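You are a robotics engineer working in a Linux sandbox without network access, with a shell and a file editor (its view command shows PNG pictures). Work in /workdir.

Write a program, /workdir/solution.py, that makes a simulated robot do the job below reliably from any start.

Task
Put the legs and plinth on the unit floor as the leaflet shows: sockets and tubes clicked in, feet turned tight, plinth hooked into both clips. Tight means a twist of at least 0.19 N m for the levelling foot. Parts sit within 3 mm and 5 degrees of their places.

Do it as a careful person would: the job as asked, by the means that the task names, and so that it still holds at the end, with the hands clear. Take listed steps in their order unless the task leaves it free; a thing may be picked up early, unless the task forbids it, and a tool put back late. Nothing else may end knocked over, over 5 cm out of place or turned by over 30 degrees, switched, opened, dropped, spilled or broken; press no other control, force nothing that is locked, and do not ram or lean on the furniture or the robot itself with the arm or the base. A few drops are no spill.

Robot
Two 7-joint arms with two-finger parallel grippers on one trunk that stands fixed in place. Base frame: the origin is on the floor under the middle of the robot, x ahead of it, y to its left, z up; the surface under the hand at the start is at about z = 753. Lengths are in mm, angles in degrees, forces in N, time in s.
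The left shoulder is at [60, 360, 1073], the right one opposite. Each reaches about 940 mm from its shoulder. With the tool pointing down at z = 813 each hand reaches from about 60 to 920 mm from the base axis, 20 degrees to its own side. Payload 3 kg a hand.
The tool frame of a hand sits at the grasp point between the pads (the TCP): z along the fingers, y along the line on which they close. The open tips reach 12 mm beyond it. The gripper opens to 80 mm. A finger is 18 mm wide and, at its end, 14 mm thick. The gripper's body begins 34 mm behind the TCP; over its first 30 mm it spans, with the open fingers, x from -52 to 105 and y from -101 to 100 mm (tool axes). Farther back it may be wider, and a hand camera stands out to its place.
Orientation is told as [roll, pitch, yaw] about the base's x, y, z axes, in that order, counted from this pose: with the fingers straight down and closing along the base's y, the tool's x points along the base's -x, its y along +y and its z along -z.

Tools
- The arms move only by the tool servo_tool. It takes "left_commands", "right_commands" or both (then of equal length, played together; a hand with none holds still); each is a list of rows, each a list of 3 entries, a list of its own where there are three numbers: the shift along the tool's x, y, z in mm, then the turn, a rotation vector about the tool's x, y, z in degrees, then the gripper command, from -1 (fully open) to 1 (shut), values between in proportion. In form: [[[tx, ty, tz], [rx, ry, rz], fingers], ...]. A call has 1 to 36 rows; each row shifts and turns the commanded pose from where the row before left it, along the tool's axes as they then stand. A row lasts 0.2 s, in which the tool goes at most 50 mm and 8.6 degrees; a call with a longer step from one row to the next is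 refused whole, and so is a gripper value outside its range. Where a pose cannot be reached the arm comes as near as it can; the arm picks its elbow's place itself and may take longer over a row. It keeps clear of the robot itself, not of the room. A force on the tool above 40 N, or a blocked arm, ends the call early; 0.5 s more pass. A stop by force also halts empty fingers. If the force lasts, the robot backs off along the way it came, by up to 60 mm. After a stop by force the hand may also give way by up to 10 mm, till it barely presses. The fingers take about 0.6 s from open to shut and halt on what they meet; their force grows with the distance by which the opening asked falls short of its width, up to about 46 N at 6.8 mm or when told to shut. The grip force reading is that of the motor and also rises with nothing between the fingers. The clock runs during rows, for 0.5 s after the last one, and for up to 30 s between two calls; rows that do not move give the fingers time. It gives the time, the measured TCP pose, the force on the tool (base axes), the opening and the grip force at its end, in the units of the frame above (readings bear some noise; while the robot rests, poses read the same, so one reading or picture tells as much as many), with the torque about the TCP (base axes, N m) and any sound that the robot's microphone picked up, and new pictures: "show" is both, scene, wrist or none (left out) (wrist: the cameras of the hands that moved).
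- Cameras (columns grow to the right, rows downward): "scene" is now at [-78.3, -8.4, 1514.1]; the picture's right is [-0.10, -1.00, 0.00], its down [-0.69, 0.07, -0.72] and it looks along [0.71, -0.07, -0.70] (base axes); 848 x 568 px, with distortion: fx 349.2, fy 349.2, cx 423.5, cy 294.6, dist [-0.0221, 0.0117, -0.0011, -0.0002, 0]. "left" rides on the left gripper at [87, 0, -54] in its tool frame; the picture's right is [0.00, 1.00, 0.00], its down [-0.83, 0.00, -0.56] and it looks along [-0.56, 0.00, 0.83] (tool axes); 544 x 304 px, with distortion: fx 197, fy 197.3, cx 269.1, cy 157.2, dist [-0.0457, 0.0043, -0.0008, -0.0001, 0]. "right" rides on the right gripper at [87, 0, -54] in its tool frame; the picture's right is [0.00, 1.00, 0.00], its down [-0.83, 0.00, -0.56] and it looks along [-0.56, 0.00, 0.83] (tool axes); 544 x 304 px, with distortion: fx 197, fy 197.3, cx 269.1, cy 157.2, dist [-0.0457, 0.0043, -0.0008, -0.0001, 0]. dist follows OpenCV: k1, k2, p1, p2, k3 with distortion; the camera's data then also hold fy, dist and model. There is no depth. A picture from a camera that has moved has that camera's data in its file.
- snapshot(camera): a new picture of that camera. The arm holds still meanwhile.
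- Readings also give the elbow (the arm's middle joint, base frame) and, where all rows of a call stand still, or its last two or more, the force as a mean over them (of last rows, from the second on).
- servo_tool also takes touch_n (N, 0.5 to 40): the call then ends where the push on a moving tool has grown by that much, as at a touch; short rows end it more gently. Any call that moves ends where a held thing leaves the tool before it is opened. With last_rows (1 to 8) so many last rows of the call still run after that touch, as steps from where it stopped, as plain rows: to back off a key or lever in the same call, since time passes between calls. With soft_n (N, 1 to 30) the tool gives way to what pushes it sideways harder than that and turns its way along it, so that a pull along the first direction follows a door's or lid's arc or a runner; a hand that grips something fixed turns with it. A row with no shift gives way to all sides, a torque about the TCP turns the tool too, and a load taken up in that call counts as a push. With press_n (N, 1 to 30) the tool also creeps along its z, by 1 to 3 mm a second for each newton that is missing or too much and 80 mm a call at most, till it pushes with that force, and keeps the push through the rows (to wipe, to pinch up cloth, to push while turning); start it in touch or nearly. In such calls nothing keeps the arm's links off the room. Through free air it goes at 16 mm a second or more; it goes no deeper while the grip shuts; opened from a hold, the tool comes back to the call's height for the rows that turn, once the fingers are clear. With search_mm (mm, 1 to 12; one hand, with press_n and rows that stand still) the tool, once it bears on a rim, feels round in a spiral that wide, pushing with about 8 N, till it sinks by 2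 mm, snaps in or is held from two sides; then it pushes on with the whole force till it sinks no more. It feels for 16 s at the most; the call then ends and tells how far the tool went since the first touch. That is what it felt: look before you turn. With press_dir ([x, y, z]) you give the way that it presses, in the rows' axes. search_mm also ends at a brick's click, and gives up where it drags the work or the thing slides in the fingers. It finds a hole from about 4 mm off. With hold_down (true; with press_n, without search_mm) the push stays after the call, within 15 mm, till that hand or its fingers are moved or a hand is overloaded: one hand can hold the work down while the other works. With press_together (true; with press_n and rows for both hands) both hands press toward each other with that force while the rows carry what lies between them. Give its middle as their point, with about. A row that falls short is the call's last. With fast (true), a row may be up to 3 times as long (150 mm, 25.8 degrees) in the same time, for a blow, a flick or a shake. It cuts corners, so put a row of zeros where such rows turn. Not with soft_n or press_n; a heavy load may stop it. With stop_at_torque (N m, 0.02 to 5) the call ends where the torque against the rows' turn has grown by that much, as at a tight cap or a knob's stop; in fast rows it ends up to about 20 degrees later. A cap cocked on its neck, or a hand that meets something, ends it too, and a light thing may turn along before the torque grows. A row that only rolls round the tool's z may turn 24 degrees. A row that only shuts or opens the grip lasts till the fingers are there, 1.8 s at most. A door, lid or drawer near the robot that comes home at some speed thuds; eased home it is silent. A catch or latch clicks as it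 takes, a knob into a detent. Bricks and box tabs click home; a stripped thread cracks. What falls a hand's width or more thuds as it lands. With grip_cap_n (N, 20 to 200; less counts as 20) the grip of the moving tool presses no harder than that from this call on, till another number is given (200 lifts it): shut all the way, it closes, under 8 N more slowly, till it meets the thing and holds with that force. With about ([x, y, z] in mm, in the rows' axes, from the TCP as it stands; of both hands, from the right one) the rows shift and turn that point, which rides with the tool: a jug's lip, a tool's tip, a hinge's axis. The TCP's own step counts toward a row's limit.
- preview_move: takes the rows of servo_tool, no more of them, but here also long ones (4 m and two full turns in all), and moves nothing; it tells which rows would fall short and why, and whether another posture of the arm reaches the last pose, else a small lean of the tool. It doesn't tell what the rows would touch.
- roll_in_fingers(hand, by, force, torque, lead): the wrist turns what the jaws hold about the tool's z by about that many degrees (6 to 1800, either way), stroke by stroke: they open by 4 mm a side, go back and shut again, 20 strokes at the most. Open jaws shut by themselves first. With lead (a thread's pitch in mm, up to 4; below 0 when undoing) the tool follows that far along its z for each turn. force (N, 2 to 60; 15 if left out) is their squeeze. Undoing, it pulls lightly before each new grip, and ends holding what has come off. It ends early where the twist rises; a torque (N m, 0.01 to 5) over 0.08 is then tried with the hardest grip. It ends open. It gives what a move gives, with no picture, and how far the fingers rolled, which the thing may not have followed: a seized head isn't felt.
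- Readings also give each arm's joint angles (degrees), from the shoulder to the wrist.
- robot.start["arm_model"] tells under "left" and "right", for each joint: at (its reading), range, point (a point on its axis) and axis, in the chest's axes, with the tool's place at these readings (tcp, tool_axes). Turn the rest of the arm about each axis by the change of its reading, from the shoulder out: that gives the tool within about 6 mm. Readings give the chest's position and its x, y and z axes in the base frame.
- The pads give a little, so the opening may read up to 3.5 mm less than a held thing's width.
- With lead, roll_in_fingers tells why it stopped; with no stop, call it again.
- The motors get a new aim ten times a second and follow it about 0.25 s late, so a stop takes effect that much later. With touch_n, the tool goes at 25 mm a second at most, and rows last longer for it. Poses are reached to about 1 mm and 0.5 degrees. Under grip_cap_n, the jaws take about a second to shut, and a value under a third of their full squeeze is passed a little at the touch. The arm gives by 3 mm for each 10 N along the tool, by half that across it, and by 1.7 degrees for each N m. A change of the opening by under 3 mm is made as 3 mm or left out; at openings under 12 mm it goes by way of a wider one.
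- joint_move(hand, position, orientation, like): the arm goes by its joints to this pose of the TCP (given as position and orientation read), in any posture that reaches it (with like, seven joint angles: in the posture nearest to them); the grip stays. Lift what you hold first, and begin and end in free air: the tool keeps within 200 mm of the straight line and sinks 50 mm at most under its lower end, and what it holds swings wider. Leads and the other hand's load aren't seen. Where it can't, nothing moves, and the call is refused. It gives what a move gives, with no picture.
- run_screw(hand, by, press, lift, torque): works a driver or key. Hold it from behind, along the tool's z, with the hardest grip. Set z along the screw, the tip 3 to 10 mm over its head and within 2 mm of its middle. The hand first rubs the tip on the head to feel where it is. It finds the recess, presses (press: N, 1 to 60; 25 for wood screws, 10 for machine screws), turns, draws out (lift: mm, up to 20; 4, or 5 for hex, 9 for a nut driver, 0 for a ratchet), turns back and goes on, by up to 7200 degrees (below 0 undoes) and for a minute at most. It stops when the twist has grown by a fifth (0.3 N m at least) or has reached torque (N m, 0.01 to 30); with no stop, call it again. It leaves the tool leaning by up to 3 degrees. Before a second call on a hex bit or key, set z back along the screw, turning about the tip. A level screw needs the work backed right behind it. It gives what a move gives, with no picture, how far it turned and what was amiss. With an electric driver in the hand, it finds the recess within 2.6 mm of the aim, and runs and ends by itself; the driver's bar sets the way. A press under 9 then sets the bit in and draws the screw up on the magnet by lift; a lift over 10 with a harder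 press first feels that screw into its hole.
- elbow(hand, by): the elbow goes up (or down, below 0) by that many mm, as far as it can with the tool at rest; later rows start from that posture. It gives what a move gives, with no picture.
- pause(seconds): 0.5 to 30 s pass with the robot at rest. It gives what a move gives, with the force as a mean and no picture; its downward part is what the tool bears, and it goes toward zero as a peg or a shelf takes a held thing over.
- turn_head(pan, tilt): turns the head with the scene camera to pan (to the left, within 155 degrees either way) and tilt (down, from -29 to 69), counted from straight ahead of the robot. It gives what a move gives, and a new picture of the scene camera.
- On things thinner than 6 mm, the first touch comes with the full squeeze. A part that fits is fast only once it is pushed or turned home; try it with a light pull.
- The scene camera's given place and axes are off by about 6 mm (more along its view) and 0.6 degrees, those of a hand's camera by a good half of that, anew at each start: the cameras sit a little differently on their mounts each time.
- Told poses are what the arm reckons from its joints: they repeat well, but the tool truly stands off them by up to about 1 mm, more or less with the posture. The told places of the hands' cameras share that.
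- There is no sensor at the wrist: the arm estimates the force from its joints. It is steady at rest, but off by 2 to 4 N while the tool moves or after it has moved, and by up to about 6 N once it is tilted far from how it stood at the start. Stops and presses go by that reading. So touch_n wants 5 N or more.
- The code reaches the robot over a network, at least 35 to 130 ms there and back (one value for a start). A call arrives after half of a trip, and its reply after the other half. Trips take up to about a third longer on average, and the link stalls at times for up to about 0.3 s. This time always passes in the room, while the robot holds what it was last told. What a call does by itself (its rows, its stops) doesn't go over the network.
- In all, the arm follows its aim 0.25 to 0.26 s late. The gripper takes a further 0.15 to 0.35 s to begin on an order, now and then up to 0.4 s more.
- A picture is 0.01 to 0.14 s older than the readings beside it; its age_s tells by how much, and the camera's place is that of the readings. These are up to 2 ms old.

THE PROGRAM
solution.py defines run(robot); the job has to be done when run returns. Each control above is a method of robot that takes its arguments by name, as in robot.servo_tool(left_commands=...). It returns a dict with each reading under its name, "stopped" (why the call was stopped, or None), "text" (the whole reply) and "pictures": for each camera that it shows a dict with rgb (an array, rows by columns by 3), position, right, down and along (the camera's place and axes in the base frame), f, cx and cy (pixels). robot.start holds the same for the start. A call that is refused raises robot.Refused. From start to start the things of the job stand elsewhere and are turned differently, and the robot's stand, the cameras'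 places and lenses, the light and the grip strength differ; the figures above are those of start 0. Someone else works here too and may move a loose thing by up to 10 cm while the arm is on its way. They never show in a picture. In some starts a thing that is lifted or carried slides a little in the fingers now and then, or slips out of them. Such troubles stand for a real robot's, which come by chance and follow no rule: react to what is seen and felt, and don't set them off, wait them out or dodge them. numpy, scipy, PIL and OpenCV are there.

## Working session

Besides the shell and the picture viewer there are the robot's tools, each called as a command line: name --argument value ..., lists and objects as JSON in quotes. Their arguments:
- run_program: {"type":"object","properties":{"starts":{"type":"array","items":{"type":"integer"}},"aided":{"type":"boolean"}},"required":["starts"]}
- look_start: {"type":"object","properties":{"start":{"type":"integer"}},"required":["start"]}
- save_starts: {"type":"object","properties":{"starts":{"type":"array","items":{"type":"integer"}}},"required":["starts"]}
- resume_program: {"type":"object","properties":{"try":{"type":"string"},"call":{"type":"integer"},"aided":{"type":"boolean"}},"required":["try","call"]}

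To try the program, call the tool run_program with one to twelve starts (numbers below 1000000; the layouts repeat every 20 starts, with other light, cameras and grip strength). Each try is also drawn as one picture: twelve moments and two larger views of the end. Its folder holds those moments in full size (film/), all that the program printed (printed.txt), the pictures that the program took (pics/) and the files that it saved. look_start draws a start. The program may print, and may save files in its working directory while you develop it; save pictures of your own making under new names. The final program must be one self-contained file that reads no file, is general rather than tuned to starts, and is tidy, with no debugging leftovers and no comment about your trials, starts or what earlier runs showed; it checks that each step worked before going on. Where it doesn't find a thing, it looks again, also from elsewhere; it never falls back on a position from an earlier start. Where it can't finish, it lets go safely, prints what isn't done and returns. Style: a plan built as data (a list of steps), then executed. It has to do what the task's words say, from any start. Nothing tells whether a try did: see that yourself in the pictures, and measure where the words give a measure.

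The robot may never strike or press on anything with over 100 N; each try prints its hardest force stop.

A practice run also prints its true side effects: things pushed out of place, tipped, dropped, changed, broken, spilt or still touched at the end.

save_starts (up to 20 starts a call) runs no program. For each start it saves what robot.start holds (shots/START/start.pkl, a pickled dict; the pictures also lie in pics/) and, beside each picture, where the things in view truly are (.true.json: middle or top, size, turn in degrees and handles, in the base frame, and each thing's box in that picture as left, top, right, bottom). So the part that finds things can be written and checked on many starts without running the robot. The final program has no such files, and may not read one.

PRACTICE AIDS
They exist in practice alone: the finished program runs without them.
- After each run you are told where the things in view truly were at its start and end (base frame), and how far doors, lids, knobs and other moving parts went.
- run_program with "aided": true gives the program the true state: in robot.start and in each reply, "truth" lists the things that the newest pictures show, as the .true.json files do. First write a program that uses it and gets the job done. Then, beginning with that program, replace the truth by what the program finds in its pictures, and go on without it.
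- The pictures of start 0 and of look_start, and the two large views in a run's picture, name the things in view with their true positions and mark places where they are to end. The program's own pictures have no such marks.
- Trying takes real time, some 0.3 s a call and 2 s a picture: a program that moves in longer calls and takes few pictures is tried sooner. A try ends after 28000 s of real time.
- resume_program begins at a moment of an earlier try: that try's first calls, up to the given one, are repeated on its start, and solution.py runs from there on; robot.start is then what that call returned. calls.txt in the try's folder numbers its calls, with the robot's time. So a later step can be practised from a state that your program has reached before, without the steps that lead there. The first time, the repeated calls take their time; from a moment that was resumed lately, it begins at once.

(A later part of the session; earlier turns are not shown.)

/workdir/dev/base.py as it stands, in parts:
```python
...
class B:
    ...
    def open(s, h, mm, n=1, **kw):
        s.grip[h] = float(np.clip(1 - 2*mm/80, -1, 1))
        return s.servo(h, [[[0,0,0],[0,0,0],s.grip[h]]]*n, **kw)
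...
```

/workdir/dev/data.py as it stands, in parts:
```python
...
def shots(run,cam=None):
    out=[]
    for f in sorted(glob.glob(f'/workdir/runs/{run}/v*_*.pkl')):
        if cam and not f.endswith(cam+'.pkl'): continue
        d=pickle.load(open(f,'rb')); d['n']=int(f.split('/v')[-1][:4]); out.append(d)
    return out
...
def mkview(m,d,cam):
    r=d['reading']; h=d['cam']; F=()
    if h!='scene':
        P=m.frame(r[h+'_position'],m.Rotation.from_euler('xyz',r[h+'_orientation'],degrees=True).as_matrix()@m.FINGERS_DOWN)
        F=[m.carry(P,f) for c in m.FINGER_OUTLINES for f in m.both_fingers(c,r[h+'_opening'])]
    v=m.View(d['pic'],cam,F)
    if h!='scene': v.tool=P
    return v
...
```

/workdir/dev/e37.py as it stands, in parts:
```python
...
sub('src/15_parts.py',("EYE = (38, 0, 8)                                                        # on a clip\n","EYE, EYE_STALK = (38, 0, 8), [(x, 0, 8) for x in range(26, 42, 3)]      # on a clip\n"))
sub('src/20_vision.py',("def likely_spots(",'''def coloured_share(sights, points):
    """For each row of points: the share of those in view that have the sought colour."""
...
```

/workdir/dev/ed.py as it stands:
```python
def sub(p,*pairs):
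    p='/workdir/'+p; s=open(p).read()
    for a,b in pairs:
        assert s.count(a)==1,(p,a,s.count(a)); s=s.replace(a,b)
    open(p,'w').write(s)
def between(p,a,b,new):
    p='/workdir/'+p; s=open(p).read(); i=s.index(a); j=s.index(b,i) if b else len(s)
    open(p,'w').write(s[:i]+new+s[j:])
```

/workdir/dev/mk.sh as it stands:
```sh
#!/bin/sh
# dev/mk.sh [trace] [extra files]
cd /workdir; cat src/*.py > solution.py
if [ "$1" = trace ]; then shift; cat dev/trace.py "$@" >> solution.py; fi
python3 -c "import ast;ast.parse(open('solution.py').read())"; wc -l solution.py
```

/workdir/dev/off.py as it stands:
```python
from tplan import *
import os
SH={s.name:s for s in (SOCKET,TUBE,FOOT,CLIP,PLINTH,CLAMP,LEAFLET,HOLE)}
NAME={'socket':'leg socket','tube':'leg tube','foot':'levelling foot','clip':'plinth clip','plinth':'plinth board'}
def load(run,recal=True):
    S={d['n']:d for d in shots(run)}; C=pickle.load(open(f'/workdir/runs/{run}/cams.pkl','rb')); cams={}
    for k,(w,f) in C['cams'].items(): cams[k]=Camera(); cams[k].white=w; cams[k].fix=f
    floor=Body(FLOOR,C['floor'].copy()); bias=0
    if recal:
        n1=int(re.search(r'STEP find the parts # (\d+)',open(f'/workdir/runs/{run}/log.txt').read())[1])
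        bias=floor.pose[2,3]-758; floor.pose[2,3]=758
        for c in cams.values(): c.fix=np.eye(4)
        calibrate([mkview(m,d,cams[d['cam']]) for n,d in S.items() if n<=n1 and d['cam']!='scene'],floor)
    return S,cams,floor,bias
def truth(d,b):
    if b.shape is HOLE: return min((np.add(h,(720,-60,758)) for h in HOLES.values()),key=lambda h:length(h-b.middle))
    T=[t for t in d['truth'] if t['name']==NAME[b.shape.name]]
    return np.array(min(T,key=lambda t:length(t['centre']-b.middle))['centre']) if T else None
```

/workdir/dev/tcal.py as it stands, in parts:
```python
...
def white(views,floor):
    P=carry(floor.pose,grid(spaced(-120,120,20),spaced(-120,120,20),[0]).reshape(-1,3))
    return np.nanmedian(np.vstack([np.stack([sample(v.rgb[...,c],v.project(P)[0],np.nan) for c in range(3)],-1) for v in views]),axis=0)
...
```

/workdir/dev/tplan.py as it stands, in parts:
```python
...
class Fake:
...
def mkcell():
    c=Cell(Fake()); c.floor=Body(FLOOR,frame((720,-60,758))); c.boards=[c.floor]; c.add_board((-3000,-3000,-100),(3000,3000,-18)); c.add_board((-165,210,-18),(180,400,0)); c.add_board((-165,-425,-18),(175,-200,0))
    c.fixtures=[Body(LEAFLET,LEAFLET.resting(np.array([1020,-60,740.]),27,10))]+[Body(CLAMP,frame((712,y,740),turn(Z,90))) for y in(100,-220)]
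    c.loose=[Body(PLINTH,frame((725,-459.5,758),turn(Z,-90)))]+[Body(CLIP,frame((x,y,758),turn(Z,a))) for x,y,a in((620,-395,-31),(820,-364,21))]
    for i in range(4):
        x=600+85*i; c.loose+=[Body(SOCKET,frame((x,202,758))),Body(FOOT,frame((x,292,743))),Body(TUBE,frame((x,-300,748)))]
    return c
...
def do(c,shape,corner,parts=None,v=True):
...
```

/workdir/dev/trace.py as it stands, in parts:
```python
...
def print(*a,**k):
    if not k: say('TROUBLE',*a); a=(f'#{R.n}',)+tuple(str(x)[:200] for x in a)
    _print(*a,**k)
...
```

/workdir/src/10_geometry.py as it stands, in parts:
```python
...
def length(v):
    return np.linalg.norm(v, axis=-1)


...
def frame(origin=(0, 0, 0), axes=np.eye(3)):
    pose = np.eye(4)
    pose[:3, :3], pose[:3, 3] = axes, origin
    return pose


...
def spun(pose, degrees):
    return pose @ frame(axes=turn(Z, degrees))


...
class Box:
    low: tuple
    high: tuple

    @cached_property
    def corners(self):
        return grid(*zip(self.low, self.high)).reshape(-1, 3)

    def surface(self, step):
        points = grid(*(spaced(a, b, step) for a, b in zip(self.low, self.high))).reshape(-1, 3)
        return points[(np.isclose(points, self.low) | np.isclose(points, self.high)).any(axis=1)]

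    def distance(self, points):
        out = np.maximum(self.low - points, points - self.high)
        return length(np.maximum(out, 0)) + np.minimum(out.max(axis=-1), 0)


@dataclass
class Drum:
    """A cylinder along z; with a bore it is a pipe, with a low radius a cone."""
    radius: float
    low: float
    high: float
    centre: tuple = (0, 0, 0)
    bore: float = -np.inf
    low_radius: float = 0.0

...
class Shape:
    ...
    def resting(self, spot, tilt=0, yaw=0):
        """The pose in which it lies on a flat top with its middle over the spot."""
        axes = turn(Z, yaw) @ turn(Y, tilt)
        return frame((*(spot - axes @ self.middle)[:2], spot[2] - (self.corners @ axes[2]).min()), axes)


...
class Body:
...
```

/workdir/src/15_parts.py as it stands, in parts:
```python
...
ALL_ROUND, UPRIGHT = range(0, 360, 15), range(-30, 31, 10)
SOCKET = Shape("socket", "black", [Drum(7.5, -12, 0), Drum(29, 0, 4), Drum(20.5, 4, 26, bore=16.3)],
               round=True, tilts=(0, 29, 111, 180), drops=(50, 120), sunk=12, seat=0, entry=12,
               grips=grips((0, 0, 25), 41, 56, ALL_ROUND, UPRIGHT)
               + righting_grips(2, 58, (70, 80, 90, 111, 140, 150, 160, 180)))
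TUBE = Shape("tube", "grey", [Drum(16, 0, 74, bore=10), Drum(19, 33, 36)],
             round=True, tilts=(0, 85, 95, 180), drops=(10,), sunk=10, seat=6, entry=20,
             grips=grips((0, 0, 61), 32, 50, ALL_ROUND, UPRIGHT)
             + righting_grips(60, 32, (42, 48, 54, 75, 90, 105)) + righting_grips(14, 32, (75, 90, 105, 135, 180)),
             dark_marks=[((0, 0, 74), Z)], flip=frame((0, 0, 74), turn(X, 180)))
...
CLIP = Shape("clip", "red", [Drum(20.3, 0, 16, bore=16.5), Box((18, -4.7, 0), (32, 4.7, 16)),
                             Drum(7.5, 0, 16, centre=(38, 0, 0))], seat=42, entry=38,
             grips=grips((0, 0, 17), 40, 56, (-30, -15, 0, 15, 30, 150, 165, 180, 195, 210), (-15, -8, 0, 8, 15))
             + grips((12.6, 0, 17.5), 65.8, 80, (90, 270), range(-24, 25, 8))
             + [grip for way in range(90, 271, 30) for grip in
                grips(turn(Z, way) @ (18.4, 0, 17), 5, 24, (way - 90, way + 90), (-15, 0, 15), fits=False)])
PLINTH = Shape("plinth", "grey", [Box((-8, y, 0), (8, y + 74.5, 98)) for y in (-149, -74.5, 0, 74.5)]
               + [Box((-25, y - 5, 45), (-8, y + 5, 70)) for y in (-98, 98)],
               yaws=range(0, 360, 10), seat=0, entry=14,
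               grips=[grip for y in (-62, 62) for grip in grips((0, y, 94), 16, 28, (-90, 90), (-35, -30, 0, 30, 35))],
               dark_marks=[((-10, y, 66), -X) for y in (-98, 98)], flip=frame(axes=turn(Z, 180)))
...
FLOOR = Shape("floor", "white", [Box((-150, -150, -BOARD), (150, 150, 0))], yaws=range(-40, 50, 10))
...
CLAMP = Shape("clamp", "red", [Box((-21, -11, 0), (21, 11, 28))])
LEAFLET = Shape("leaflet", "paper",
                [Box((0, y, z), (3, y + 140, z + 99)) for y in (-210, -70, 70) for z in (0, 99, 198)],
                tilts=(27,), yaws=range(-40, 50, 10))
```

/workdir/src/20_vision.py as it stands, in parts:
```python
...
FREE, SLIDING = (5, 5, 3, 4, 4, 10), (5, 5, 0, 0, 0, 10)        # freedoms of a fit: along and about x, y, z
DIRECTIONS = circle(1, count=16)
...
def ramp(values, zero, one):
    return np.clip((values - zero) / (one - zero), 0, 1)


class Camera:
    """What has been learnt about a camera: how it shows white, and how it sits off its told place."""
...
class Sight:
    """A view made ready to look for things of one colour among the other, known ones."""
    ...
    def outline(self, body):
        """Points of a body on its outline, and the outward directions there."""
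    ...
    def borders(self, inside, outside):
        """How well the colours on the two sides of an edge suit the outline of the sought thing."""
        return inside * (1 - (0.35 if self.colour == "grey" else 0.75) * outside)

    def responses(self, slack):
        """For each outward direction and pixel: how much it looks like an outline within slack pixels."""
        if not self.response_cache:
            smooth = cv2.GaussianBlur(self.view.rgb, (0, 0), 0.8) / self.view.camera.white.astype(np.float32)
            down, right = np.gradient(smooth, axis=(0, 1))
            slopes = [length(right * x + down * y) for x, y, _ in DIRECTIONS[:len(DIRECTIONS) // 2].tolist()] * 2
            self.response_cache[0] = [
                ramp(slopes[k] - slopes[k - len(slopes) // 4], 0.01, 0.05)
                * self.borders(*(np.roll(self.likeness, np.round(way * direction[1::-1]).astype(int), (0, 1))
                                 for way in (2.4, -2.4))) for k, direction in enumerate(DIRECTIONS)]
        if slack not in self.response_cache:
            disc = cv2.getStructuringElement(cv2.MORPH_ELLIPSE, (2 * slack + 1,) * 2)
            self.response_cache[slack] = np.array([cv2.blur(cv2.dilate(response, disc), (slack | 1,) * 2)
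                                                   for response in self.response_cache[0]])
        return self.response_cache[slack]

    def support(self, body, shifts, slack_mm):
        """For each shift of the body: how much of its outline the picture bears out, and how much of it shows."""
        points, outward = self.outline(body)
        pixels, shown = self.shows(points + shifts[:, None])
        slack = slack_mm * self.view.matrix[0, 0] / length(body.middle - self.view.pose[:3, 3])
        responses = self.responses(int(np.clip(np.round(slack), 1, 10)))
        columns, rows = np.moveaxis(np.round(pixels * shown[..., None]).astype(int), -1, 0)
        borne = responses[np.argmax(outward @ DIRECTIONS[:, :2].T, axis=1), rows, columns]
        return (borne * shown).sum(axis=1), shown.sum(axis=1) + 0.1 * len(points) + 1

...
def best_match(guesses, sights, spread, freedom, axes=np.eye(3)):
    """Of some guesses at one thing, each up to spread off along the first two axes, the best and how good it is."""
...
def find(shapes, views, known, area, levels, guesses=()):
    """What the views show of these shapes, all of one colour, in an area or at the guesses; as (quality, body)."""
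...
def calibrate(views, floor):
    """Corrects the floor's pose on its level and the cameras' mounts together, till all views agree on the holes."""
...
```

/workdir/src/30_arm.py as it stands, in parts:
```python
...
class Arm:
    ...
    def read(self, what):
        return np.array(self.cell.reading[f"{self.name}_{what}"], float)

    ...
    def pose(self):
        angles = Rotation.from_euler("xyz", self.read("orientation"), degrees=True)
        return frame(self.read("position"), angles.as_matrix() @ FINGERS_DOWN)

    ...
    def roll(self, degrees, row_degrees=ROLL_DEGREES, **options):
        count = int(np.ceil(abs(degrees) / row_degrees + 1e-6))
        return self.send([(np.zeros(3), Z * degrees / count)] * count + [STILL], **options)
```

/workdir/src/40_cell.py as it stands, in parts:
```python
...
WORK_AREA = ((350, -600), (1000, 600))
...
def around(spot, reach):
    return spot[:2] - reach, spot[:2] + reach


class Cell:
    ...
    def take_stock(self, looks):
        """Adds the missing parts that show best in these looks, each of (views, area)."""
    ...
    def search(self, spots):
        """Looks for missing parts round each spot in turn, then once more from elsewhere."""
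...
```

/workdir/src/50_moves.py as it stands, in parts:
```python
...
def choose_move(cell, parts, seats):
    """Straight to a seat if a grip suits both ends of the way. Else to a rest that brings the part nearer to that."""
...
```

View /workdir/runs/022_start37/film.png

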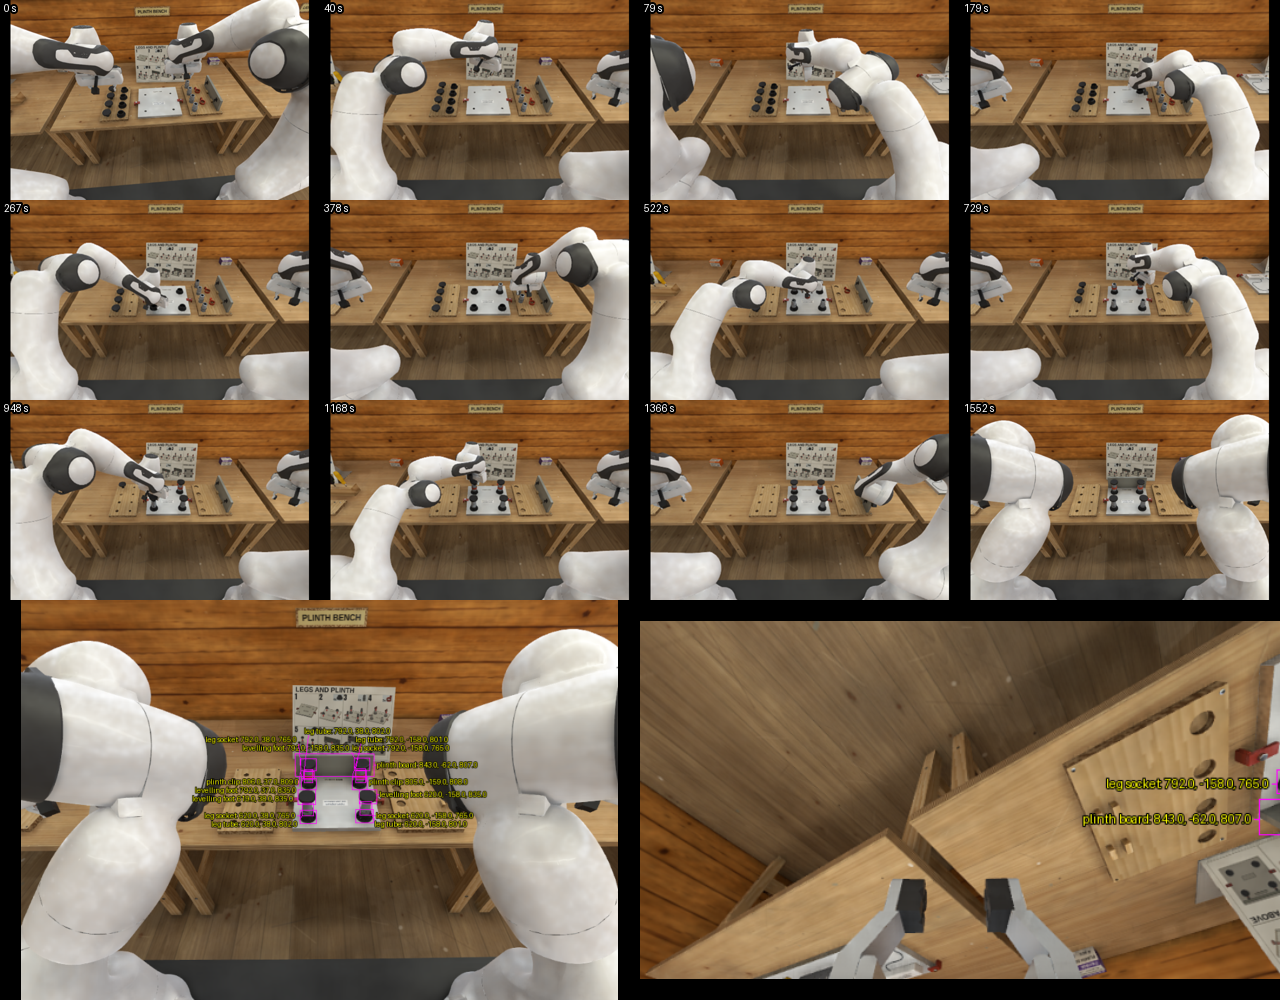

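```bash
cd /workdir && for s in 20 23 24 26 27 30; do d=runs/022_start$s; echo "== $d"; ls -l --time-style=full-iso $d | awk '{print $7,$9}' | cut -c1-8,19- | sort | sed -n '2p;$p' | tr '\n' ' '; echo; ls $d | grep -v pkl | tr '\n' ' '; echo; grep STEP $d/log.txt | tail -1; tail -n 3 $d/log.txt | cut -c1-200; done; free -m; nproc
```

```text
== runs/022_start20
17:48:35 solution.py 18:02:22 log.txt 
log.txt pics printed.txt solution.py 
STEP find the unit floor # 0
    CAL [719.04, -59.06, 757.5] -0.12
    FIND ['leaflet'] 1 0.5s
        leaflet [1003.2, -90.2, 872.5] tilt 27 yaw 1.4 q 0.90 g 740
== runs/022_start23
17:47:44 printed.txt 17:49:35 log.txt 
log.txt pics printed.txt solution.py 
STEP find the parts # 46
    FIND ['plinth'] 1 2.6s
        plinth [723.5, -451.4, 807.1] tilt 0 yaw -90.1 q 0.71 g 758
    FIND ['plinth'] 0 0.0s
== runs/022_start24
17:48:31 printed.txt 17:49:37 v0045_right.pkl 
log.txt pics printed.txt solution.py 
STEP find the unit floor # 0
  #42 picture right
  #44 72.9 r10  p=[722.3,-28.4,950.8] o=[-0.1,0.1,-80.2] F=[2.8,0.5,0.2] Mz=0.02 op=80.1 q467=[73.8,65.9,97.1] 
  #45 picture right
== runs/022_start26
17:47:44 printed.txt 17:49:40 log.txt 
log.txt pics printed.txt solution.py 
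STEP find the parts # 45
    FIND ['plinth'] 1 2.5s
        plinth [724.0, -450.1, 807.2] tilt 0 yaw -90.1 q 0.74 g 758
    FIND ['plinth'] 0 1.1s
== runs/022_start27
17:47:40 solution.py 18:06:32 log.txt 
log.txt pics printed.txt solution.py 
STEP find the parts # 49
        socket [857.5, 198.5, 765.4] tilt 0 yaw -1.1 q 0.86 g 758
        foot [599.7, 291.4, 769.9] tilt 0 yaw 0.2 q 0.85 g 758
        foot [858.6, 290.6, 769.9] tilt 0 yaw 3.1 q 0.83 g 758
== runs/022_start30
17:48:03 printed.txt 17:50:20 log.txt 
log.txt pics printed.txt solution.py 
STEP find the parts # 46
  #59 picture left
  #61 99.9 l13  p=[647.8,270.3,969.6] o=[0.2,-9.9,-8.6] F=[-0.8,-1.5,0.2] Mz=0.06 op=80.1 q467=[123.0,37.6,13.3] 
  #62 picture left
               total        used        free      shared  buff/cache   available
Mem:            3984         329        3727          13         103        3655
Swap:              0           0           0
2
```

```bash
cd /workdir && grep -n -B6 -A4 "stopped\|force" runs/022_start21/log.txt | grep -i -B5 -A4 "stopped.*force\|force on\|40" | cut -c1-230 | head -40; for s in 37 38; do echo == $s; sed -n '/STEP hook/,$p' runs/022_start$s/log.txt | grep -v picture | cut -c1-190 | tail -n 48 | grep -v "r[0-9]*  p=\|l[0-9]*  p="; done
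```

```text
3-  #2 7.2 r17  p=[419.3,-599.9,1023.2] o=[0.1,0.1,-33.7] F=[-0.3,-0.1,-0.4] Mz=0.1 op=80.0 q467=[144.0,52.8,5.9] 
4-  #3 picture scene
5-    FIND ['floor'] 1 0.5s
6-        floor [741.3, -68.5, 751.3] tilt 2 yaw -0.9 q 0.79 g 735
7-  #4 15.6 r30  p=[741.6,-69.6,795.6] o=[0.3,0.0,22.9] F=[-0.1,0.1,1.6] Mz=-0.18 op=80.0 q467=[75.2,49.9,2.3] 
8:  #5 17.6 r12 {'touch_n': 7} p=[741.5,-69.1,770.9] o=[0.2,0.0,22.9] F=[-1.1,-0.6,1.2] Mz=0.14 op=80.0 q467=[73.8,48.4,2.4] ['stopped in row 7 (right hand): the force on the tool changed by as much as was asked; the commanded pos
9-  #6 18.7 r2  p=[741.0,-68.3,794.4] o=[-0.2,0.2,23.4] F=[1.3,0.9,0.7] Mz=-0.18 op=80.0 q467=[74.9,50.2,2.3] 
10-    LEVEL 758.9
11-  #7 25.3 r30  p=[421.0,-600.8,1024.3] o=[-0.2,-0.3,-33.5] F=[0.3,2.6,0.1] Mz=-0.06 op=80.0 q467=[143.8,52.5,5.5] 
12-  #8 26.4 r2  p=[421.1,-599.8,1023.3] o=[0.2,0.0,-33.5] F=[0.4,2.8,0.4] Mz=0.06 op=80.0 q467=[143.8,52.7,5.2] 
--
101-    MATCH measure_grip socket [791.3, -156.9, 823.4] tilt 1 yaw -29.6 q 0.85
102-    PRIOR offer hole [791.9, -157.9, 758.8] tilt 0 yaw 0.2
103-    MATCH measure hole [792.7, -158.6, 758.8] tilt 0 yaw 0.2 q 0.74
104-  #82 174.8 r4  p=[792.7,-157.9,799.0] o=[0.0,-10.3,15.4] F=[-2.1,-0.2,0.6] Mz=-0.01 op=40.0 q467=[80.5,35.8,-2.8] 
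105-  #83 177.1 r7 {'press_n': 8} p=[793.9,-158.6,793.3] o=[-0.2,-10.4,15.4] F=[-1.2,-3.2,6.9] Mz=0.15 op=40.0 q467=[80.0,35.4,-2.7] 
106-  #84 179.3 r7 {'press_n': 8} p=[794.0,-158.6,792.8] o=[-0.2,-10.4,15.4] F=[-2.1,-3.6,8.3] Mz=0.16 op=40.0 q467=[79.9,35.4,-2.7] 
107:  #85 186.5 r3 {'press_n': 8,'search_mm': 7} p=[792.1,-159.4,789.3] o=[0.4,-11.2,15.4] F=[-3.1,-0.1,1.8] Mz=-0.07 op=40.0 q467=[81.2,33.5,-3.3] ['the right tool went since the first touch: [-1.6,-0.8,-3.2]','stopped in row 3 (
108-  #86 189.7 r8 {'press_n': 30,'soft_n': 3} p=[793.5,-159.0,785.0] o=[0.3,-11.9,15.5] F=[0.5,1.2,27.2] Mz=0.09 op=40.0 q467=[81.1,32.2,-3.3] ['heard: snap']
109-  #87 191.6 r5 {'press_n': 4,'soft_n': 4} p=[793.6,-159.0,785.0] o=[0.4,-11.9,15.5] F=[2.5,1.9,5.5] Mz=0.09 op=40.0 q467=[81.2,32.3,-3.3] 
110-  #88 193.3 r1  p=[793.6,-159.0,785.0] o=[0.4,-11.9,15.5] F=[-0.3,0.4,1.1] Mz=0.09 op=56.0 q467=[81.2,32.3,-3.3] 
111-  #89 194.5 r2  p=[791.4,-159.5,817.2] o=[0.4,-11.9,15.5] F=[0.2,0.2,1.2] Mz=-0.18 op=56.0 q467=[83.4,34.1,-3.2] 
--
160-    PRIOR offer hole [619.2, 37.5, 758.8] tilt 0 yaw 0.2
161-    MATCH measure hole [619.6, 37.7, 758.8] tilt 0 yaw 0.2 q 0.76
162-  #122 260.0 l4  p=[619.1,39.1,802.2] o=[0.2,-0.8,-29.8] F=[-0.3,1.5,-0.8] Mz=0.15 op=40.3 q467=[104.4,38.6,16.9] 
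163-  #123 262.3 l7 {'press_n': 8} p=[619.6,38.9,792.5] o=[0.2,-0.8,-29.7] F=[-2.8,2.4,6.5] Mz=0.15 op=40.3 q467=[103.9,37.9,17.1] 
164-  #124 264.6 l7 {'press_n': 8} p=[619.6,39.1,791.3] o=[0.2,-0.8,-29.7] F=[-3.9,2.3,7.4] Mz=0.15 op=40.3 q467=[103.9,37.8,17.2] 
165-  #125 281.8 l3 {'press_n': 8,'search_mm': 7} p=[622.2,39.5,788.4] o=[-2.4,-0.9,-30.8] F=[-17.6,-3.3,9.0] Mz=0.11 op=40.0 q467=[103.4,37.2,13.3] ['the left tool went since the first touch: [2.5,0.5,-2.9]']
166:  #126 283.6 l8 {'press_n': 30,'soft_n': 3} p=[621.8,39.1,785.3] o=[-1.8,-1.6,-30.8] F=[-2.0,1.2,1.0] Mz=-0.09 op=40.0 q467=[104.0,35.8,14.1] ['heard: snap','stopped in row 3 (left hand): the force on the tool passed its limit
167-  #127 284.9 l1  p=[621.8,39.1,785.2] o=[-1.8,-1.6,-30.8] F=[-1.6,0.9,0.1] Mz=-0.08 op=56.0 q467=[104.0,35.9,14.1] 
168-  #128 286.2 l2  p=[622.4,39.3,820.6] o=[-1.8,-1.6,-30.8] F=[0.0,0.6,-1.2] Mz=-0.03 op=56.0 q467=[105.1,38.8,12.9] 
169-  #129 picture left
170-    PRIOR leave socket [619.2, 37.5, 765.9] tilt 0 yaw -15.9
--
438-    STROKE front right 271.35 12 stop False turned 1409.57
439-  #319 696.4 r4  p=[791.9,-158.1,858.4] o=[0.0,0.2,-29.5] F=[0.3,0.3,1.9] Mz=-0.03 op=71.6 q467=[68.9,58.5,42.4] 
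440-  #320 697.9 r2  p=[791.7,-156.2,858.4] o=[-0.1,0.2,-29.4] F=[-0.2,0.5,1.6] Mz=-0.12 op=71.6 q467=[68.6,58.6,42.5] 
441-  #321 699.2 r2  p=[791.5,-158.4,859.7] o=[0.2,-0.2,-29.5] F=[0.3,0.5,1.9] Mz=-0.13 op=71.6 q467=[69.7,57.7,42.4] 
442-  #322 701.1 r1  p=[791.5,-158.4,859.7] o=[0.2,-0.2,-29.4] F=[0.2,0.3,2.1] Mz=-0.17 op=53.4 q467=[69.7,57.7,42.4] 
== 37
    MATCH see_plinth plinth [840.6, -61.1, 807.3] tilt 0 yaw -1.2 q 0.53
    MATCH see_eye clip [805.0, 37.9, 807.5] tilt 0 yaw -3.8 q 0.62
    MATCH see_eye clip [802.2, -159.1, 807.5] tilt 0 yaw -1.7 q 0.63
    PINS OFF 2.92
    PRIOR take plinth [840.6, -61.1, 807.3] tilt 0 yaw -1.2
    MATCH measure plinth [839.5, -61.1, 807.3] tilt 0 yaw -0.8 q 0.46
  #755 1480.3 r7 {'press_n': 8} p=[850.3,-122.7,852.6] o=[0.0,-30.0,89.9] F=[-2.2,-0.8,7.5] Mz=0.27 op=16.0 q467=[37.9,65.6,-77.7] 
  #756 1482.5 r7 {'press_n': 8} p=[850.3,-122.7,852.6] o=[0.0,-30.0,89.9] F=[-2.3,-0.7,9.1] Mz=0.23 op=16.0 q467=[37.7,65.7,-77.7] 
  #757 1484.2 r5 {'press_n': 4,'soft_n': 4} p=[850.7,-123.0,852.6] o=[0.5,-30.0,89.8] F=[-2.4,-1.6,4.6] Mz=0.03 op=16.0 q467=[34.9,67.3,-78.1] 
    MATCH see_plinth plinth [841.4, -60.6, 808.2] tilt 1 yaw -0.6 q 0.63
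    MATCH see_eye clip [805.1, 38.3, 807.5] tilt 0 yaw -2.3 q 0.63
    MATCH see_eye clip [803.2, -158.4, 807.5] tilt 0 yaw -2.0 q 0.63
    PINS OFF 1.11
STEP take the hands clear # 790
TROUBLE Done: sockets and tubes clicked in, feet tight, plinth hooked into both clips.
== 38
    MATCH see_plinth plinth [842.9, -59.8, 805.7] tilt 0 yaw 0.5 q 0.53
    MATCH see_eye clip [804.1, 38.3, 808.3] tilt 0 yaw -1.8 q 0.60
    MATCH see_eye clip [804.6, -157.3, 808.3] tilt 0 yaw 2.4 q 0.55
    PINS OFF 2.2
    PRIOR take plinth [842.9, -59.8, 805.7] tilt 0 yaw 0.5
    MATCH measure plinth [843.6, -60.1, 805.7] tilt 0 yaw 0.3 q 0.52
  #757 1473.3 r7 {'press_n': 8} p=[851.2,-122.4,850.2] o=[0.0,-30.3,89.7] F=[-4.2,0.7,7.1] Mz=-0.08 op=16.1 q467=[37.6,65.0,-78.5] 
  #758 1475.5 r7 {'press_n': 8} p=[851.3,-122.4,850.2] o=[0.0,-30.3,89.7] F=[-4.6,0.5,8.7] Mz=0.03 op=16.1 q467=[37.4,65.1,-78.6] 
  #759 1477.6 r5 {'press_n': 4,'soft_n': 4} p=[851.3,-122.4,850.2] o=[-0.1,-30.3,89.7] F=[-3.6,0.3,4.2] Mz=0.07 op=16.1 q467=[37.7,64.9,-78.5] 
    MATCH see_plinth plinth [843.6, -59.7, 805.2] tilt 0 yaw 0.1 q 0.55
    MATCH see_eye clip [804.6, 38.7, 808.3] tilt 0 yaw -0.0 q 0.62
    MATCH see_eye clip [805.3, -157.6, 808.3] tilt 0 yaw 2.0 q 0.61
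    PINS OFF 2.3
STEP take the hands clear # 792
TROUBLE Done: sockets and tubes clicked in, feet tight, plinth hooked into both clips.
```

```bash
cd /workdir/dev && cat > tmem.py <<'EOF'
import resource,tracemalloc,sys,time
def rss(): return round(resource.getrusage(resource.RUSAGE_SELF).ru_maxrss/1024)
from off import *
print('imports',rss())
run=sys.argv[1]; log=open(f'/workdir/runs/{run}/log.txt').read()
n1=int(re.search(r'STEP find the parts # (\d+)',log)[1]); n2=int(re.search(r'STEP click in the front right socket # (\d+)',log)[1]); n3=int(re.search(r'STEP hook the plinth into both clips # (\d+)',log)[1])
S={d['n']:d for d in shots(run)}; C=pickle.load(open(f'/workdir/runs/{run}/cams.pkl','rb')); cams={}
for k,(w,f) in C['cams'].items(): cams[k]=Camera(); cams[k].white=w
floor=Body(FLOOR,C['floor'].copy(),740); print('loaded',rss())
tracemalloc.start()
def stage(name,f):
    tracemalloc.reset_peak(); t=time.time(); r=f(); print(f'{name}: peak {tracemalloc.get_traced_memory()[1]/1e6:.0f} MB, rss {rss()}, {time.time()-t:.1f}s'); return r
sc=[d for d in S.values() if d['cam']=='scene'][0]; scene=mkview(m,sc,Camera()); l=scene.rgb.min(axis=2); scene.camera.white=np.median(scene.rgb[l>=np.percentile(l,95)],axis=0)
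r=stage('floor',lambda:find([FLOOR],[scene],[],WORK_AREA,[735])); print(r[0][0],r[0][1].middle)
V=[mkview(m,d,cams[d['cam']]) for n,d in S.items() if n<=n1 and d['cam']!='scene']
stage('calibrate',lambda:calibrate(V,floor)); print(floor.pose[:3,3])
r=stage('leaflet',lambda:find([LEAFLET],[scene],[floor],around(floor.middle+300*X,350),[740])); print(r[0][0],r[0][1].middle)
r=stage('clamps',lambda:find([CLAMP],V[2::3],[],around(floor.middle,200),[740])); print([(round(q,3),b.middle) for q,b in r])
V=[mkview(m,S[n],cams[S[n]['cam']]) for n in S if n1<n<=n2][:6]
c=Cell(Fake()); c.floor=floor; c.boards=[floor]
stage('parts',lambda:c.take_stock([(V[:3],around(floor.pose[:3,3]-320*Y,220)),(V[3:],around(floor.pose[:3,3]+320*Y,220))])); print(np.array([b.middle for b in c.loose]).ravel())
V=[mkview(m,S[n],cams[S[n]['cam']]) for n in S if n>n3][-8:]
seat=c.seat(PLINTH,'front'); r=stage('see_plinth',lambda:best_match([Body(PLINTH,seat@frame(Z*r)) for r in (0,6,12)],[Sight(v,'grey',[]) for v in V],10,FREE)); print(r[1],r[0].middle)
c=mkcell(); stage('plan',lambda:do(c,SOCKET,'front right',v=False)); stage('plan clip',lambda:do(c,CLIP,'front right',v=False))
c.loose[-1].pose=TUBE.resting(np.array([690,-60,758.]),85,30); stage('plan tube',lambda:choose_move(c,[c.loose[-1]],[spun(c.seat(TUBE,'back left'),a) for a in ALL_ROUND]))
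p=[p for p in c.loose if p.shape is SOCKET][0]; p.pose=SOCKET.resting(np.array([690,100,758.]),111,30); stage('plan socket',lambda:choose_move(c,[p],[spun(c.seat(SOCKET,'back left'),a) for a in ALL_ROUND]))
EOF
OMP_NUM_THREADS=1 python3 tmem.py 022_start37 | tee /tmp/mem0.txt
```

```text
imports 96
loaded 145
floor: peak 199 MB, rss 353, 0.8s
0.6714853592123198 [742.22 -59.6  751.1 ]
calibrate: peak 481 MB, rss 624, 3.9s
[719.38 -60.14 757.5 ]
leaflet: peak 231 MB, rss 624, 0.8s
0.8967231522334218 [1041.16  -98.59  891.26]
clamps: peak 154 MB, rss 624, 1.4s
[(np.float64(0.671), array([705.48, 100.53, 746.53]))]
parts: peak 252 MB, rss 624, 44.3s
[ 724.67 -451.23  806.5   600.18  202.25  764.5   685.88  202.1   764.5   685.64  292.48  769.    771.22  201.72  764.5   600.23  292.83  769.    856.7   201.4   764.5
  770.96  292.23  769.    856.19  291.96  769.    599.64 -302.03  784.5   682.65 -302.78  784.5   766.36 -303.24  784.5   848.96 -303.37  784.5   800.25 -371.77  765.5
  676.3  -377.1   765.5 ]
see_plinth: peak 233 MB, rss 624, 1.2s
0.6168525379677877 [841.73 -60.8  807.08]
plan: peak 33 MB, rss 624, 0.2s
plan clip: peak 32 MB, rss 624, 0.7s
plan tube: peak 153 MB, rss 624, 4.8s
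plan socket: peak 147 MB, rss 624, 10.9s
```

```bash
cd /workdir/dev && python3 - <<'EOF'
from ed import *
between('src/20_vision.py','    def responses(self, slack):','    def support(','''    @cached_property
    def sharp_responses(self):
        """For each outward direction and pixel, from 0 to 255: how much it looks like an outline."""
        smooth = cv2.GaussianBlur(self.view.rgb, (0, 0), 0.8) / self.view.camera.white.astype(np.float32)
        down, right = np.gradient(smooth, axis=(0, 1))
        slopes = [length(right * x + down * y) for x, y, _ in DIRECTIONS[:len(DIRECTIONS) // 2].tolist()] * 2
        responses = []
        for k, direction in enumerate(DIRECTIONS):
            sides = (np.roll(self.likeness, np.round(way * direction[1::-1]).astype(int), (0, 1)) for way in (2.4, -2.4))
            response = ramp(slopes[k] - slopes[k - len(slopes) // 4], 0.01, 0.05) * self.borders(*sides)
            responses.append(np.round(255 * response).astype(np.uint8))
        return responses

    def responses(self, slack):
        """The same for an outline within slack pixels."""
        if slack not in self.response_cache:
            disc = cv2.getStructuringElement(cv2.MORPH_ELLIPSE, (2 * slack + 1,) * 2)
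            self.response_cache[slack] = np.array([cv2.blur(cv2.dilate(response, disc), (slack | 1,) * 2)
                                                   for response in self.sharp_responses])
        return self.response_cache[slack]

''')
sub('src/20_vision.py',("axis=1), rows, columns]\n","axis=1), rows, columns] / 255\n"),
("""            sides = (np.roll(self.likeness, np.round(way * direction[1::-1]).astype(int), (0, 1)) for way in (2.4, -2.4))
""","""            step = np.round(2.4 * direction[1::-1]).astype(int)
            sides = np.roll(self.likeness, step, (0, 1)), np.roll(self.likeness, -step, (0, 1))
"""))
EOF
OMP_NUM_THREADS=1 python3 tmem.py 022_start37 | tee /tmp/mem1.txt; grep -n "FIND \['clamp'\]" -A3 ../runs/022_start{21,31,36,37,38,39}/log.txt | cut -c1-130
```

```text
imports 97
loaded 145
floor: peak 65 MB, rss 217, 0.6s
0.6714505966567221 [742.22 -59.6  751.1 ]
calibrate: peak 179 MB, rss 334, 3.7s
[719.38 -60.14 757.5 ]
leaflet: peak 97 MB, rss 334, 0.8s
0.8967231522334218 [1041.16  -98.59  891.26]
clamps: peak 81 MB, rss 334, 1.4s
[(np.float64(0.671), array([705.48, 100.53, 746.53]))]
parts: peak 86 MB, rss 334, 43.0s
[ 724.67 -451.23  806.5   600.18  202.25  764.5   685.88  202.1   764.5   685.64  292.48  769.    771.22  201.72  764.5   600.23  292.83  769.    856.7   201.4   764.5
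  770.96  292.23  769.    856.19  291.96  769.    599.64 -302.03  784.5   682.6  -302.74  784.5   766.36 -303.24  784.5   848.96 -303.37  784.5   800.25 -371.77  765.5
  676.3  -377.1   765.5 ]
see_plinth: peak 97 MB, rss 334, 1.2s
0.61693351326635 [841.73 -60.8  807.08]
plan: peak 33 MB, rss 334, 0.2s
plan clip: peak 32 MB, rss 334, 0.7s
plan tube: peak 153 MB, rss 392, 5.0s
plan socket: peak 147 MB, rss 392, 10.7s
../runs/022_start21/log.txt:44:    FIND ['clamp'] 1 0.6s
../runs/022_start21/log.txt-45-        clamp [703.7, 98.6, 750.2] tilt 1 yaw 90.8 q 0.63 g 741
../runs/022_start21/log.txt-46-STEP find the parts # 48
../runs/022_start21/log.txt-47-  #50 85.4 r13  p=[671.1,-345.9,974.3] o=[9.6,-3.4,-72.0] F=[0.5,-0.1,0.4] Mz=0.03 op=80.0 q467=[11
--
../runs/022_start31/log.txt:40:    FIND ['clamp'] 2 0.6s
../runs/022_start31/log.txt-41-        clamp [705.4, 97.7, 749.3] tilt 3 yaw -90.0 q 0.63 g 740
../runs/022_start31/log.txt-42-        clamp [704.4, -219.4, 750.6] tilt 2 yaw -89.9 q 0.59 g 740
../runs/022_start31/log.txt-43-STEP find the parts # 44
--
../runs/022_start36/log.txt:41:    FIND ['clamp'] 1 0.8s
../runs/022_start36/log.txt-42-        clamp [704.6, 98.1, 750.8] tilt 1 yaw 90.0 q 0.71 g 741
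../runs/022_start36/log.txt-43-STEP find the parts # 45
../runs/022_start36/log.txt-44-  #47 111.5 r14  p=[670.6,-345.6,973.8] o=[9.2,-3.2,-72.3] F=[-0.6,-0.4,1.0] Mz=0.05 op=80.0 q467=[
--
../runs/022_start37/log.txt:44:    FIND ['clamp'] 1 0.7s
../runs/022_start37/log.txt-45-        clamp [705.2, 100.6, 746.5] tilt 1 yaw -90.1 q 0.68 g 740
../runs/022_start37/log.txt-46-STEP find the parts # 48
../runs/022_start37/log.txt-47-  #50 82.8 r14  p=[669.5,-345.8,971.0] o=[9.1,-3.2,-72.1] F=[-1.9,0.3,-1.3] Mz=-0.07 op=80.2 q467=[
--
../runs/022_start38/log.txt:43:    FIND ['clamp'] 2 0.8s
../runs/022_start38/log.txt-44-        clamp [704.6, 99.3, 748.7] tilt 3 yaw -90.2 q 0.64 g 740
../runs/022_start38/log.txt-45-        clamp [705.2, -218.1, 750.7] tilt 3 yaw -91.2 q 0.58 g 740
../runs/022_start38/log.txt-46-STEP find the parts # 47
--
../runs/022_start39/log.txt:44:    FIND ['clamp'] 2 0.7s
../runs/022_start39/log.txt-45-        clamp [704.9, 99.1, 748.8] tilt 1 yaw -89.6 q 0.65 g 740
../runs/022_start39/log.txt-46-        clamp [706.3, -218.0, 749.3] tilt 4 yaw 89.9 q 0.59 g 740
../runs/022_start39/log.txt-47-STEP find the parts # 48
```

```bash
cd /workdir && cat > dev/sinks.py <<'EOF'
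import re,sys,glob
for run in sys.argv[1:]:
    txt=open(run+'/log.txt').read(); out={}
    for step in txt.split('STEP ')[1:]:
        name=step.split(' #')[0]; kind=next((k for k in('socket','a clip onto','foot into','tube','plinth into') if k in name),None)
        if not kind or 'aim' in name: continue
        L=[l for l in step.split('\n') if ' p=[' in l]; z=lambda l:float(re.search(r' p=\[[^,]*,[^,]*,([^\]]*)\]',l)[1])
        i=[k for k,l in enumerate(L) if "{'press_n': 8}" in l]
        if not i: continue
        j=i[0]
        while j+1 in i: j+=1
        k=j
        while 'press_n' in L[k+1] or 'touch_n' in L[k+1]: k+=1
        s=''
        if 'search' in L[j+1]: F=eval(re.search(r'F=(\[[^\]]*\])',L[j+1])[1]); s='S(%s|%.0fN)'%((re.search(r'touch: \[([^\]]*)',L[j+1]) or [0,''])[1],(F[0]**2+F[1]**2)**.5)
        out.setdefault(kind,[]).append(f'{z(L[j])-z(L[k]):.1f}{s}')
    print(run[-7:],*(f'\n   {k}: '+' '.join(v) for k,v in out.items()))
EOF
python3 dev/sinks.py runs/022_start{21,31,36,37,38,39}
```

```text
start21 
   socket: 7.8S(-1.6,-0.8,-3.2|3N) 5.6 6.0S(2.5,0.5,-2.9|18N) 7.0S(-0.8,0.6,-3.6|1N) 
   tube: 1.9 1.0 2.0 1.4 
   a clip onto: -0.1 35.1S(-1.4,1.5,0.3|7N) 
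   foot into: 0.0 0.0 0.0 0.0 
   plinth into: 0.0
start31 
   socket: 6.1S(-0.1,0.2,-3.3|3N) 5.7S(-0.8,0.9,-2.4|9N) 6.0 5.4 
   tube: 0.9 1.5 1.0 1.1 
   a clip onto: 0.0 0.0 
   foot into: 0.0 0.0 0.0 0.0 
   plinth into: 0.0
start36 
   socket: 7.7S(-0.6,-0.6,-2.6|1N) 5.7S(-1.0,0.6,-0.7|3N) 6.3 6.0S(-1.0,0.2,-2.3|6N) 
   tube: 1.7 2.3 1.0 1.0 
   a clip onto: -0.1 0.0 
   foot into: 0.0 0.0 0.0 0.0 
   plinth into: 0.0
start37 
   socket: 8.1S(0.1,0.1,-2.5|1N) 5.0S(-0.8,0.4,-3.7|6N) 5.7S(-0.7,0.1,-1.1|3N) 6.5S(0.0,0.4,-2.0|4N) 
   tube: 1.5 0.9 1.0 1.2 
   a clip onto: 0.0 0.0 
   foot into: 0.0 0.0 0.1 0.0 
   plinth into: 0.0
start38 
   socket: 8.2S(-0.4,-0.4,-2.9|1N) 7.5S(-1.3,1.3,-3.1|1N) 6.8S(0.3,0.4,-1.8|2N) 6.2S(-1.0,0.8,-1.5|2N) 
   tube: 0.9 1.7 1.1 1.2 
   a clip onto: 0.0 0.0 
   foot into: 0.0 0.0 0.0 0.0 
   plinth into: 0.0
start39 
   socket: 5.2S(-1.2,-0.5,-0.9|1N) 8.0S(0.3,0.0,-2.4|2N) 8.1S(-0.7,0.0,-3.1|2N) 6.3S(-0.8,-0.1,-1.3|2N) 
   tube: 1.6 1.4 1.4 1.3 
   a clip onto: -0.1 -0.1 
   foot into: 0.0 0.0 -0.1 -0.1 
   plinth into: 0.0
```

```bash
cd /workdir && sed -n '/STEP slip a clip onto the front right/,/STEP set the front right/p' runs/022_start21/log.txt | cut -c1-260 | tail -n 26
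```

```text
  #244 523.9 r19  p=[737.5,-373.9,811.0] o=[-0.1,0.0,-84.5] F=[-0.7,0.8,0.8] Mz=0.07 op=80.0 q467=[95.7,43.1,73.0] 
  #245 525.3 r2  p=[736.4,-373.8,812.1] o=[-0.1,0.0,-85.0] F=[-0.4,1.0,1.1] Mz=0.07 op=80.0 q467=[96.0,43.0,73.4] 
  #246 picture right
    PRIOR take clip [736.2, -373.7, 766.9] tilt 0 yaw 5.2
    MATCH measure clip [737.1, -374.7, 766.9] tilt 0 yaw 5.7 q 0.82
  #247 528.1 r5  p=[737.1,-375.0,776.3] o=[-0.1,0.0,-84.5] F=[-1.2,0.9,1.8] Mz=0.0 op=80.0 q467=[94.5,40.4,72.3] 
  #248 530.1 r1  p=[737.1,-375.0,776.5] o=[-0.1,0.0,-84.5] F=[-1.3,1.0,1.8] Mz=-0.01 op=65.5 q467=[94.5,40.4,72.3] 
  #249 531.7 r3  p=[737.3,-375.0,812.3] o=[-0.1,0.0,-84.5] F=[0.0,2.1,0.2] Mz=-0.04 op=65.5 q467=[95.8,43.2,72.9] 
  #250 535.2 r13  p=[804.2,-154.0,872.4] o=[0.0,-0.1,-70.2] F=[-0.8,0.7,2.1] Mz=0.06 op=65.5 q467=[62.7,62.7,80.8] 
  #251 picture right
    PRIOR grip clip [804.1, -153.7, 862.8] tilt 0 yaw 19.8
    MATCH measure_grip clip [804.9, -153.7, 864.1] tilt 0 yaw 19.4 q 0.81
    PRIOR offer tube [791.9, -157.9, 801.9] tilt 0 yaw 0.5
    MATCH measure tube [793.4, -158.5, 801.9] tilt 0 yaw 0.5 q 0.67
  #252 538.0 r3  p=[804.9,-154.6,859.9] o=[0.0,-0.1,-69.8] F=[-0.6,0.8,2.7] Mz=0.02 op=65.5 q467=[62.4,61.7,80.3] 
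  #253 540.3 r7 {'press_n': 8} p=[805.1,-154.8,854.0] o=[-0.2,-0.1,-69.8] F=[-1.6,-0.4,7.0] Mz=0.1 op=65.5 q467=[62.0,61.6,80.4] 
  #254 542.6 r7 {'press_n': 8} p=[805.3,-154.9,853.9] o=[-0.2,-0.1,-69.8] F=[-1.8,-0.4,7.3] Mz=0.08 op=65.5 q467=[61.9,61.6,80.3] 
  #255 562.1 r3 {'press_n': 8,'search_mm': 7} p=[803.6,-153.6,818.7] o=[-0.2,-0.5,-68.8] F=[3.6,-5.6,8.6] Mz=0.19 op=65.5 q467=[61.6,58.8,79.8] ['the right tool went since the first touch: [-1.4,1.5,0.3]']
  #256 564.2 r5 {'press_n': 4,'soft_n': 4} p=[803.4,-153.6,818.8] o=[-0.3,-0.4,-68.8] F=[2.8,-3.5,3.2] Mz=0.19 op=65.5 q467=[61.7,58.9,79.7] 
  #257 566.2 r1  p=[803.5,-153.7,818.8] o=[-0.3,-0.4,-68.8] F=[-0.6,-0.5,1.6] Mz=0.15 op=80.0 q467=[61.7,58.8,79.7] 
  #258 567.6 r2  p=[802.5,-151.1,853.6] o=[-0.7,-0.3,-68.8] F=[-0.9,0.7,0.9] Mz=-0.14 op=80.0 q467=[61.8,62.2,80.0] 
  #259 568.9 r2  p=[803.4,-154.1,854.5] o=[-0.3,-0.4,-68.8] F=[-0.3,1.1,0.3] Mz=0.09 op=80.0 q467=[62.6,61.4,79.8] 
  #260 picture right
    PRIOR leave clip [803.7, -153.5, 808.9] tilt 0 yaw 20.8
    MATCH measure clip [804.4, -152.7, 809.8] tilt 0 yaw 20.8 q 0.77
STEP set the front right foot into its tube # 260
```

```bash
cd /workdir && awk 'length>120{print FILENAME": "FNR}' src/*.py; dev/mk.sh trace
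```

```text
1622 solution.py
```

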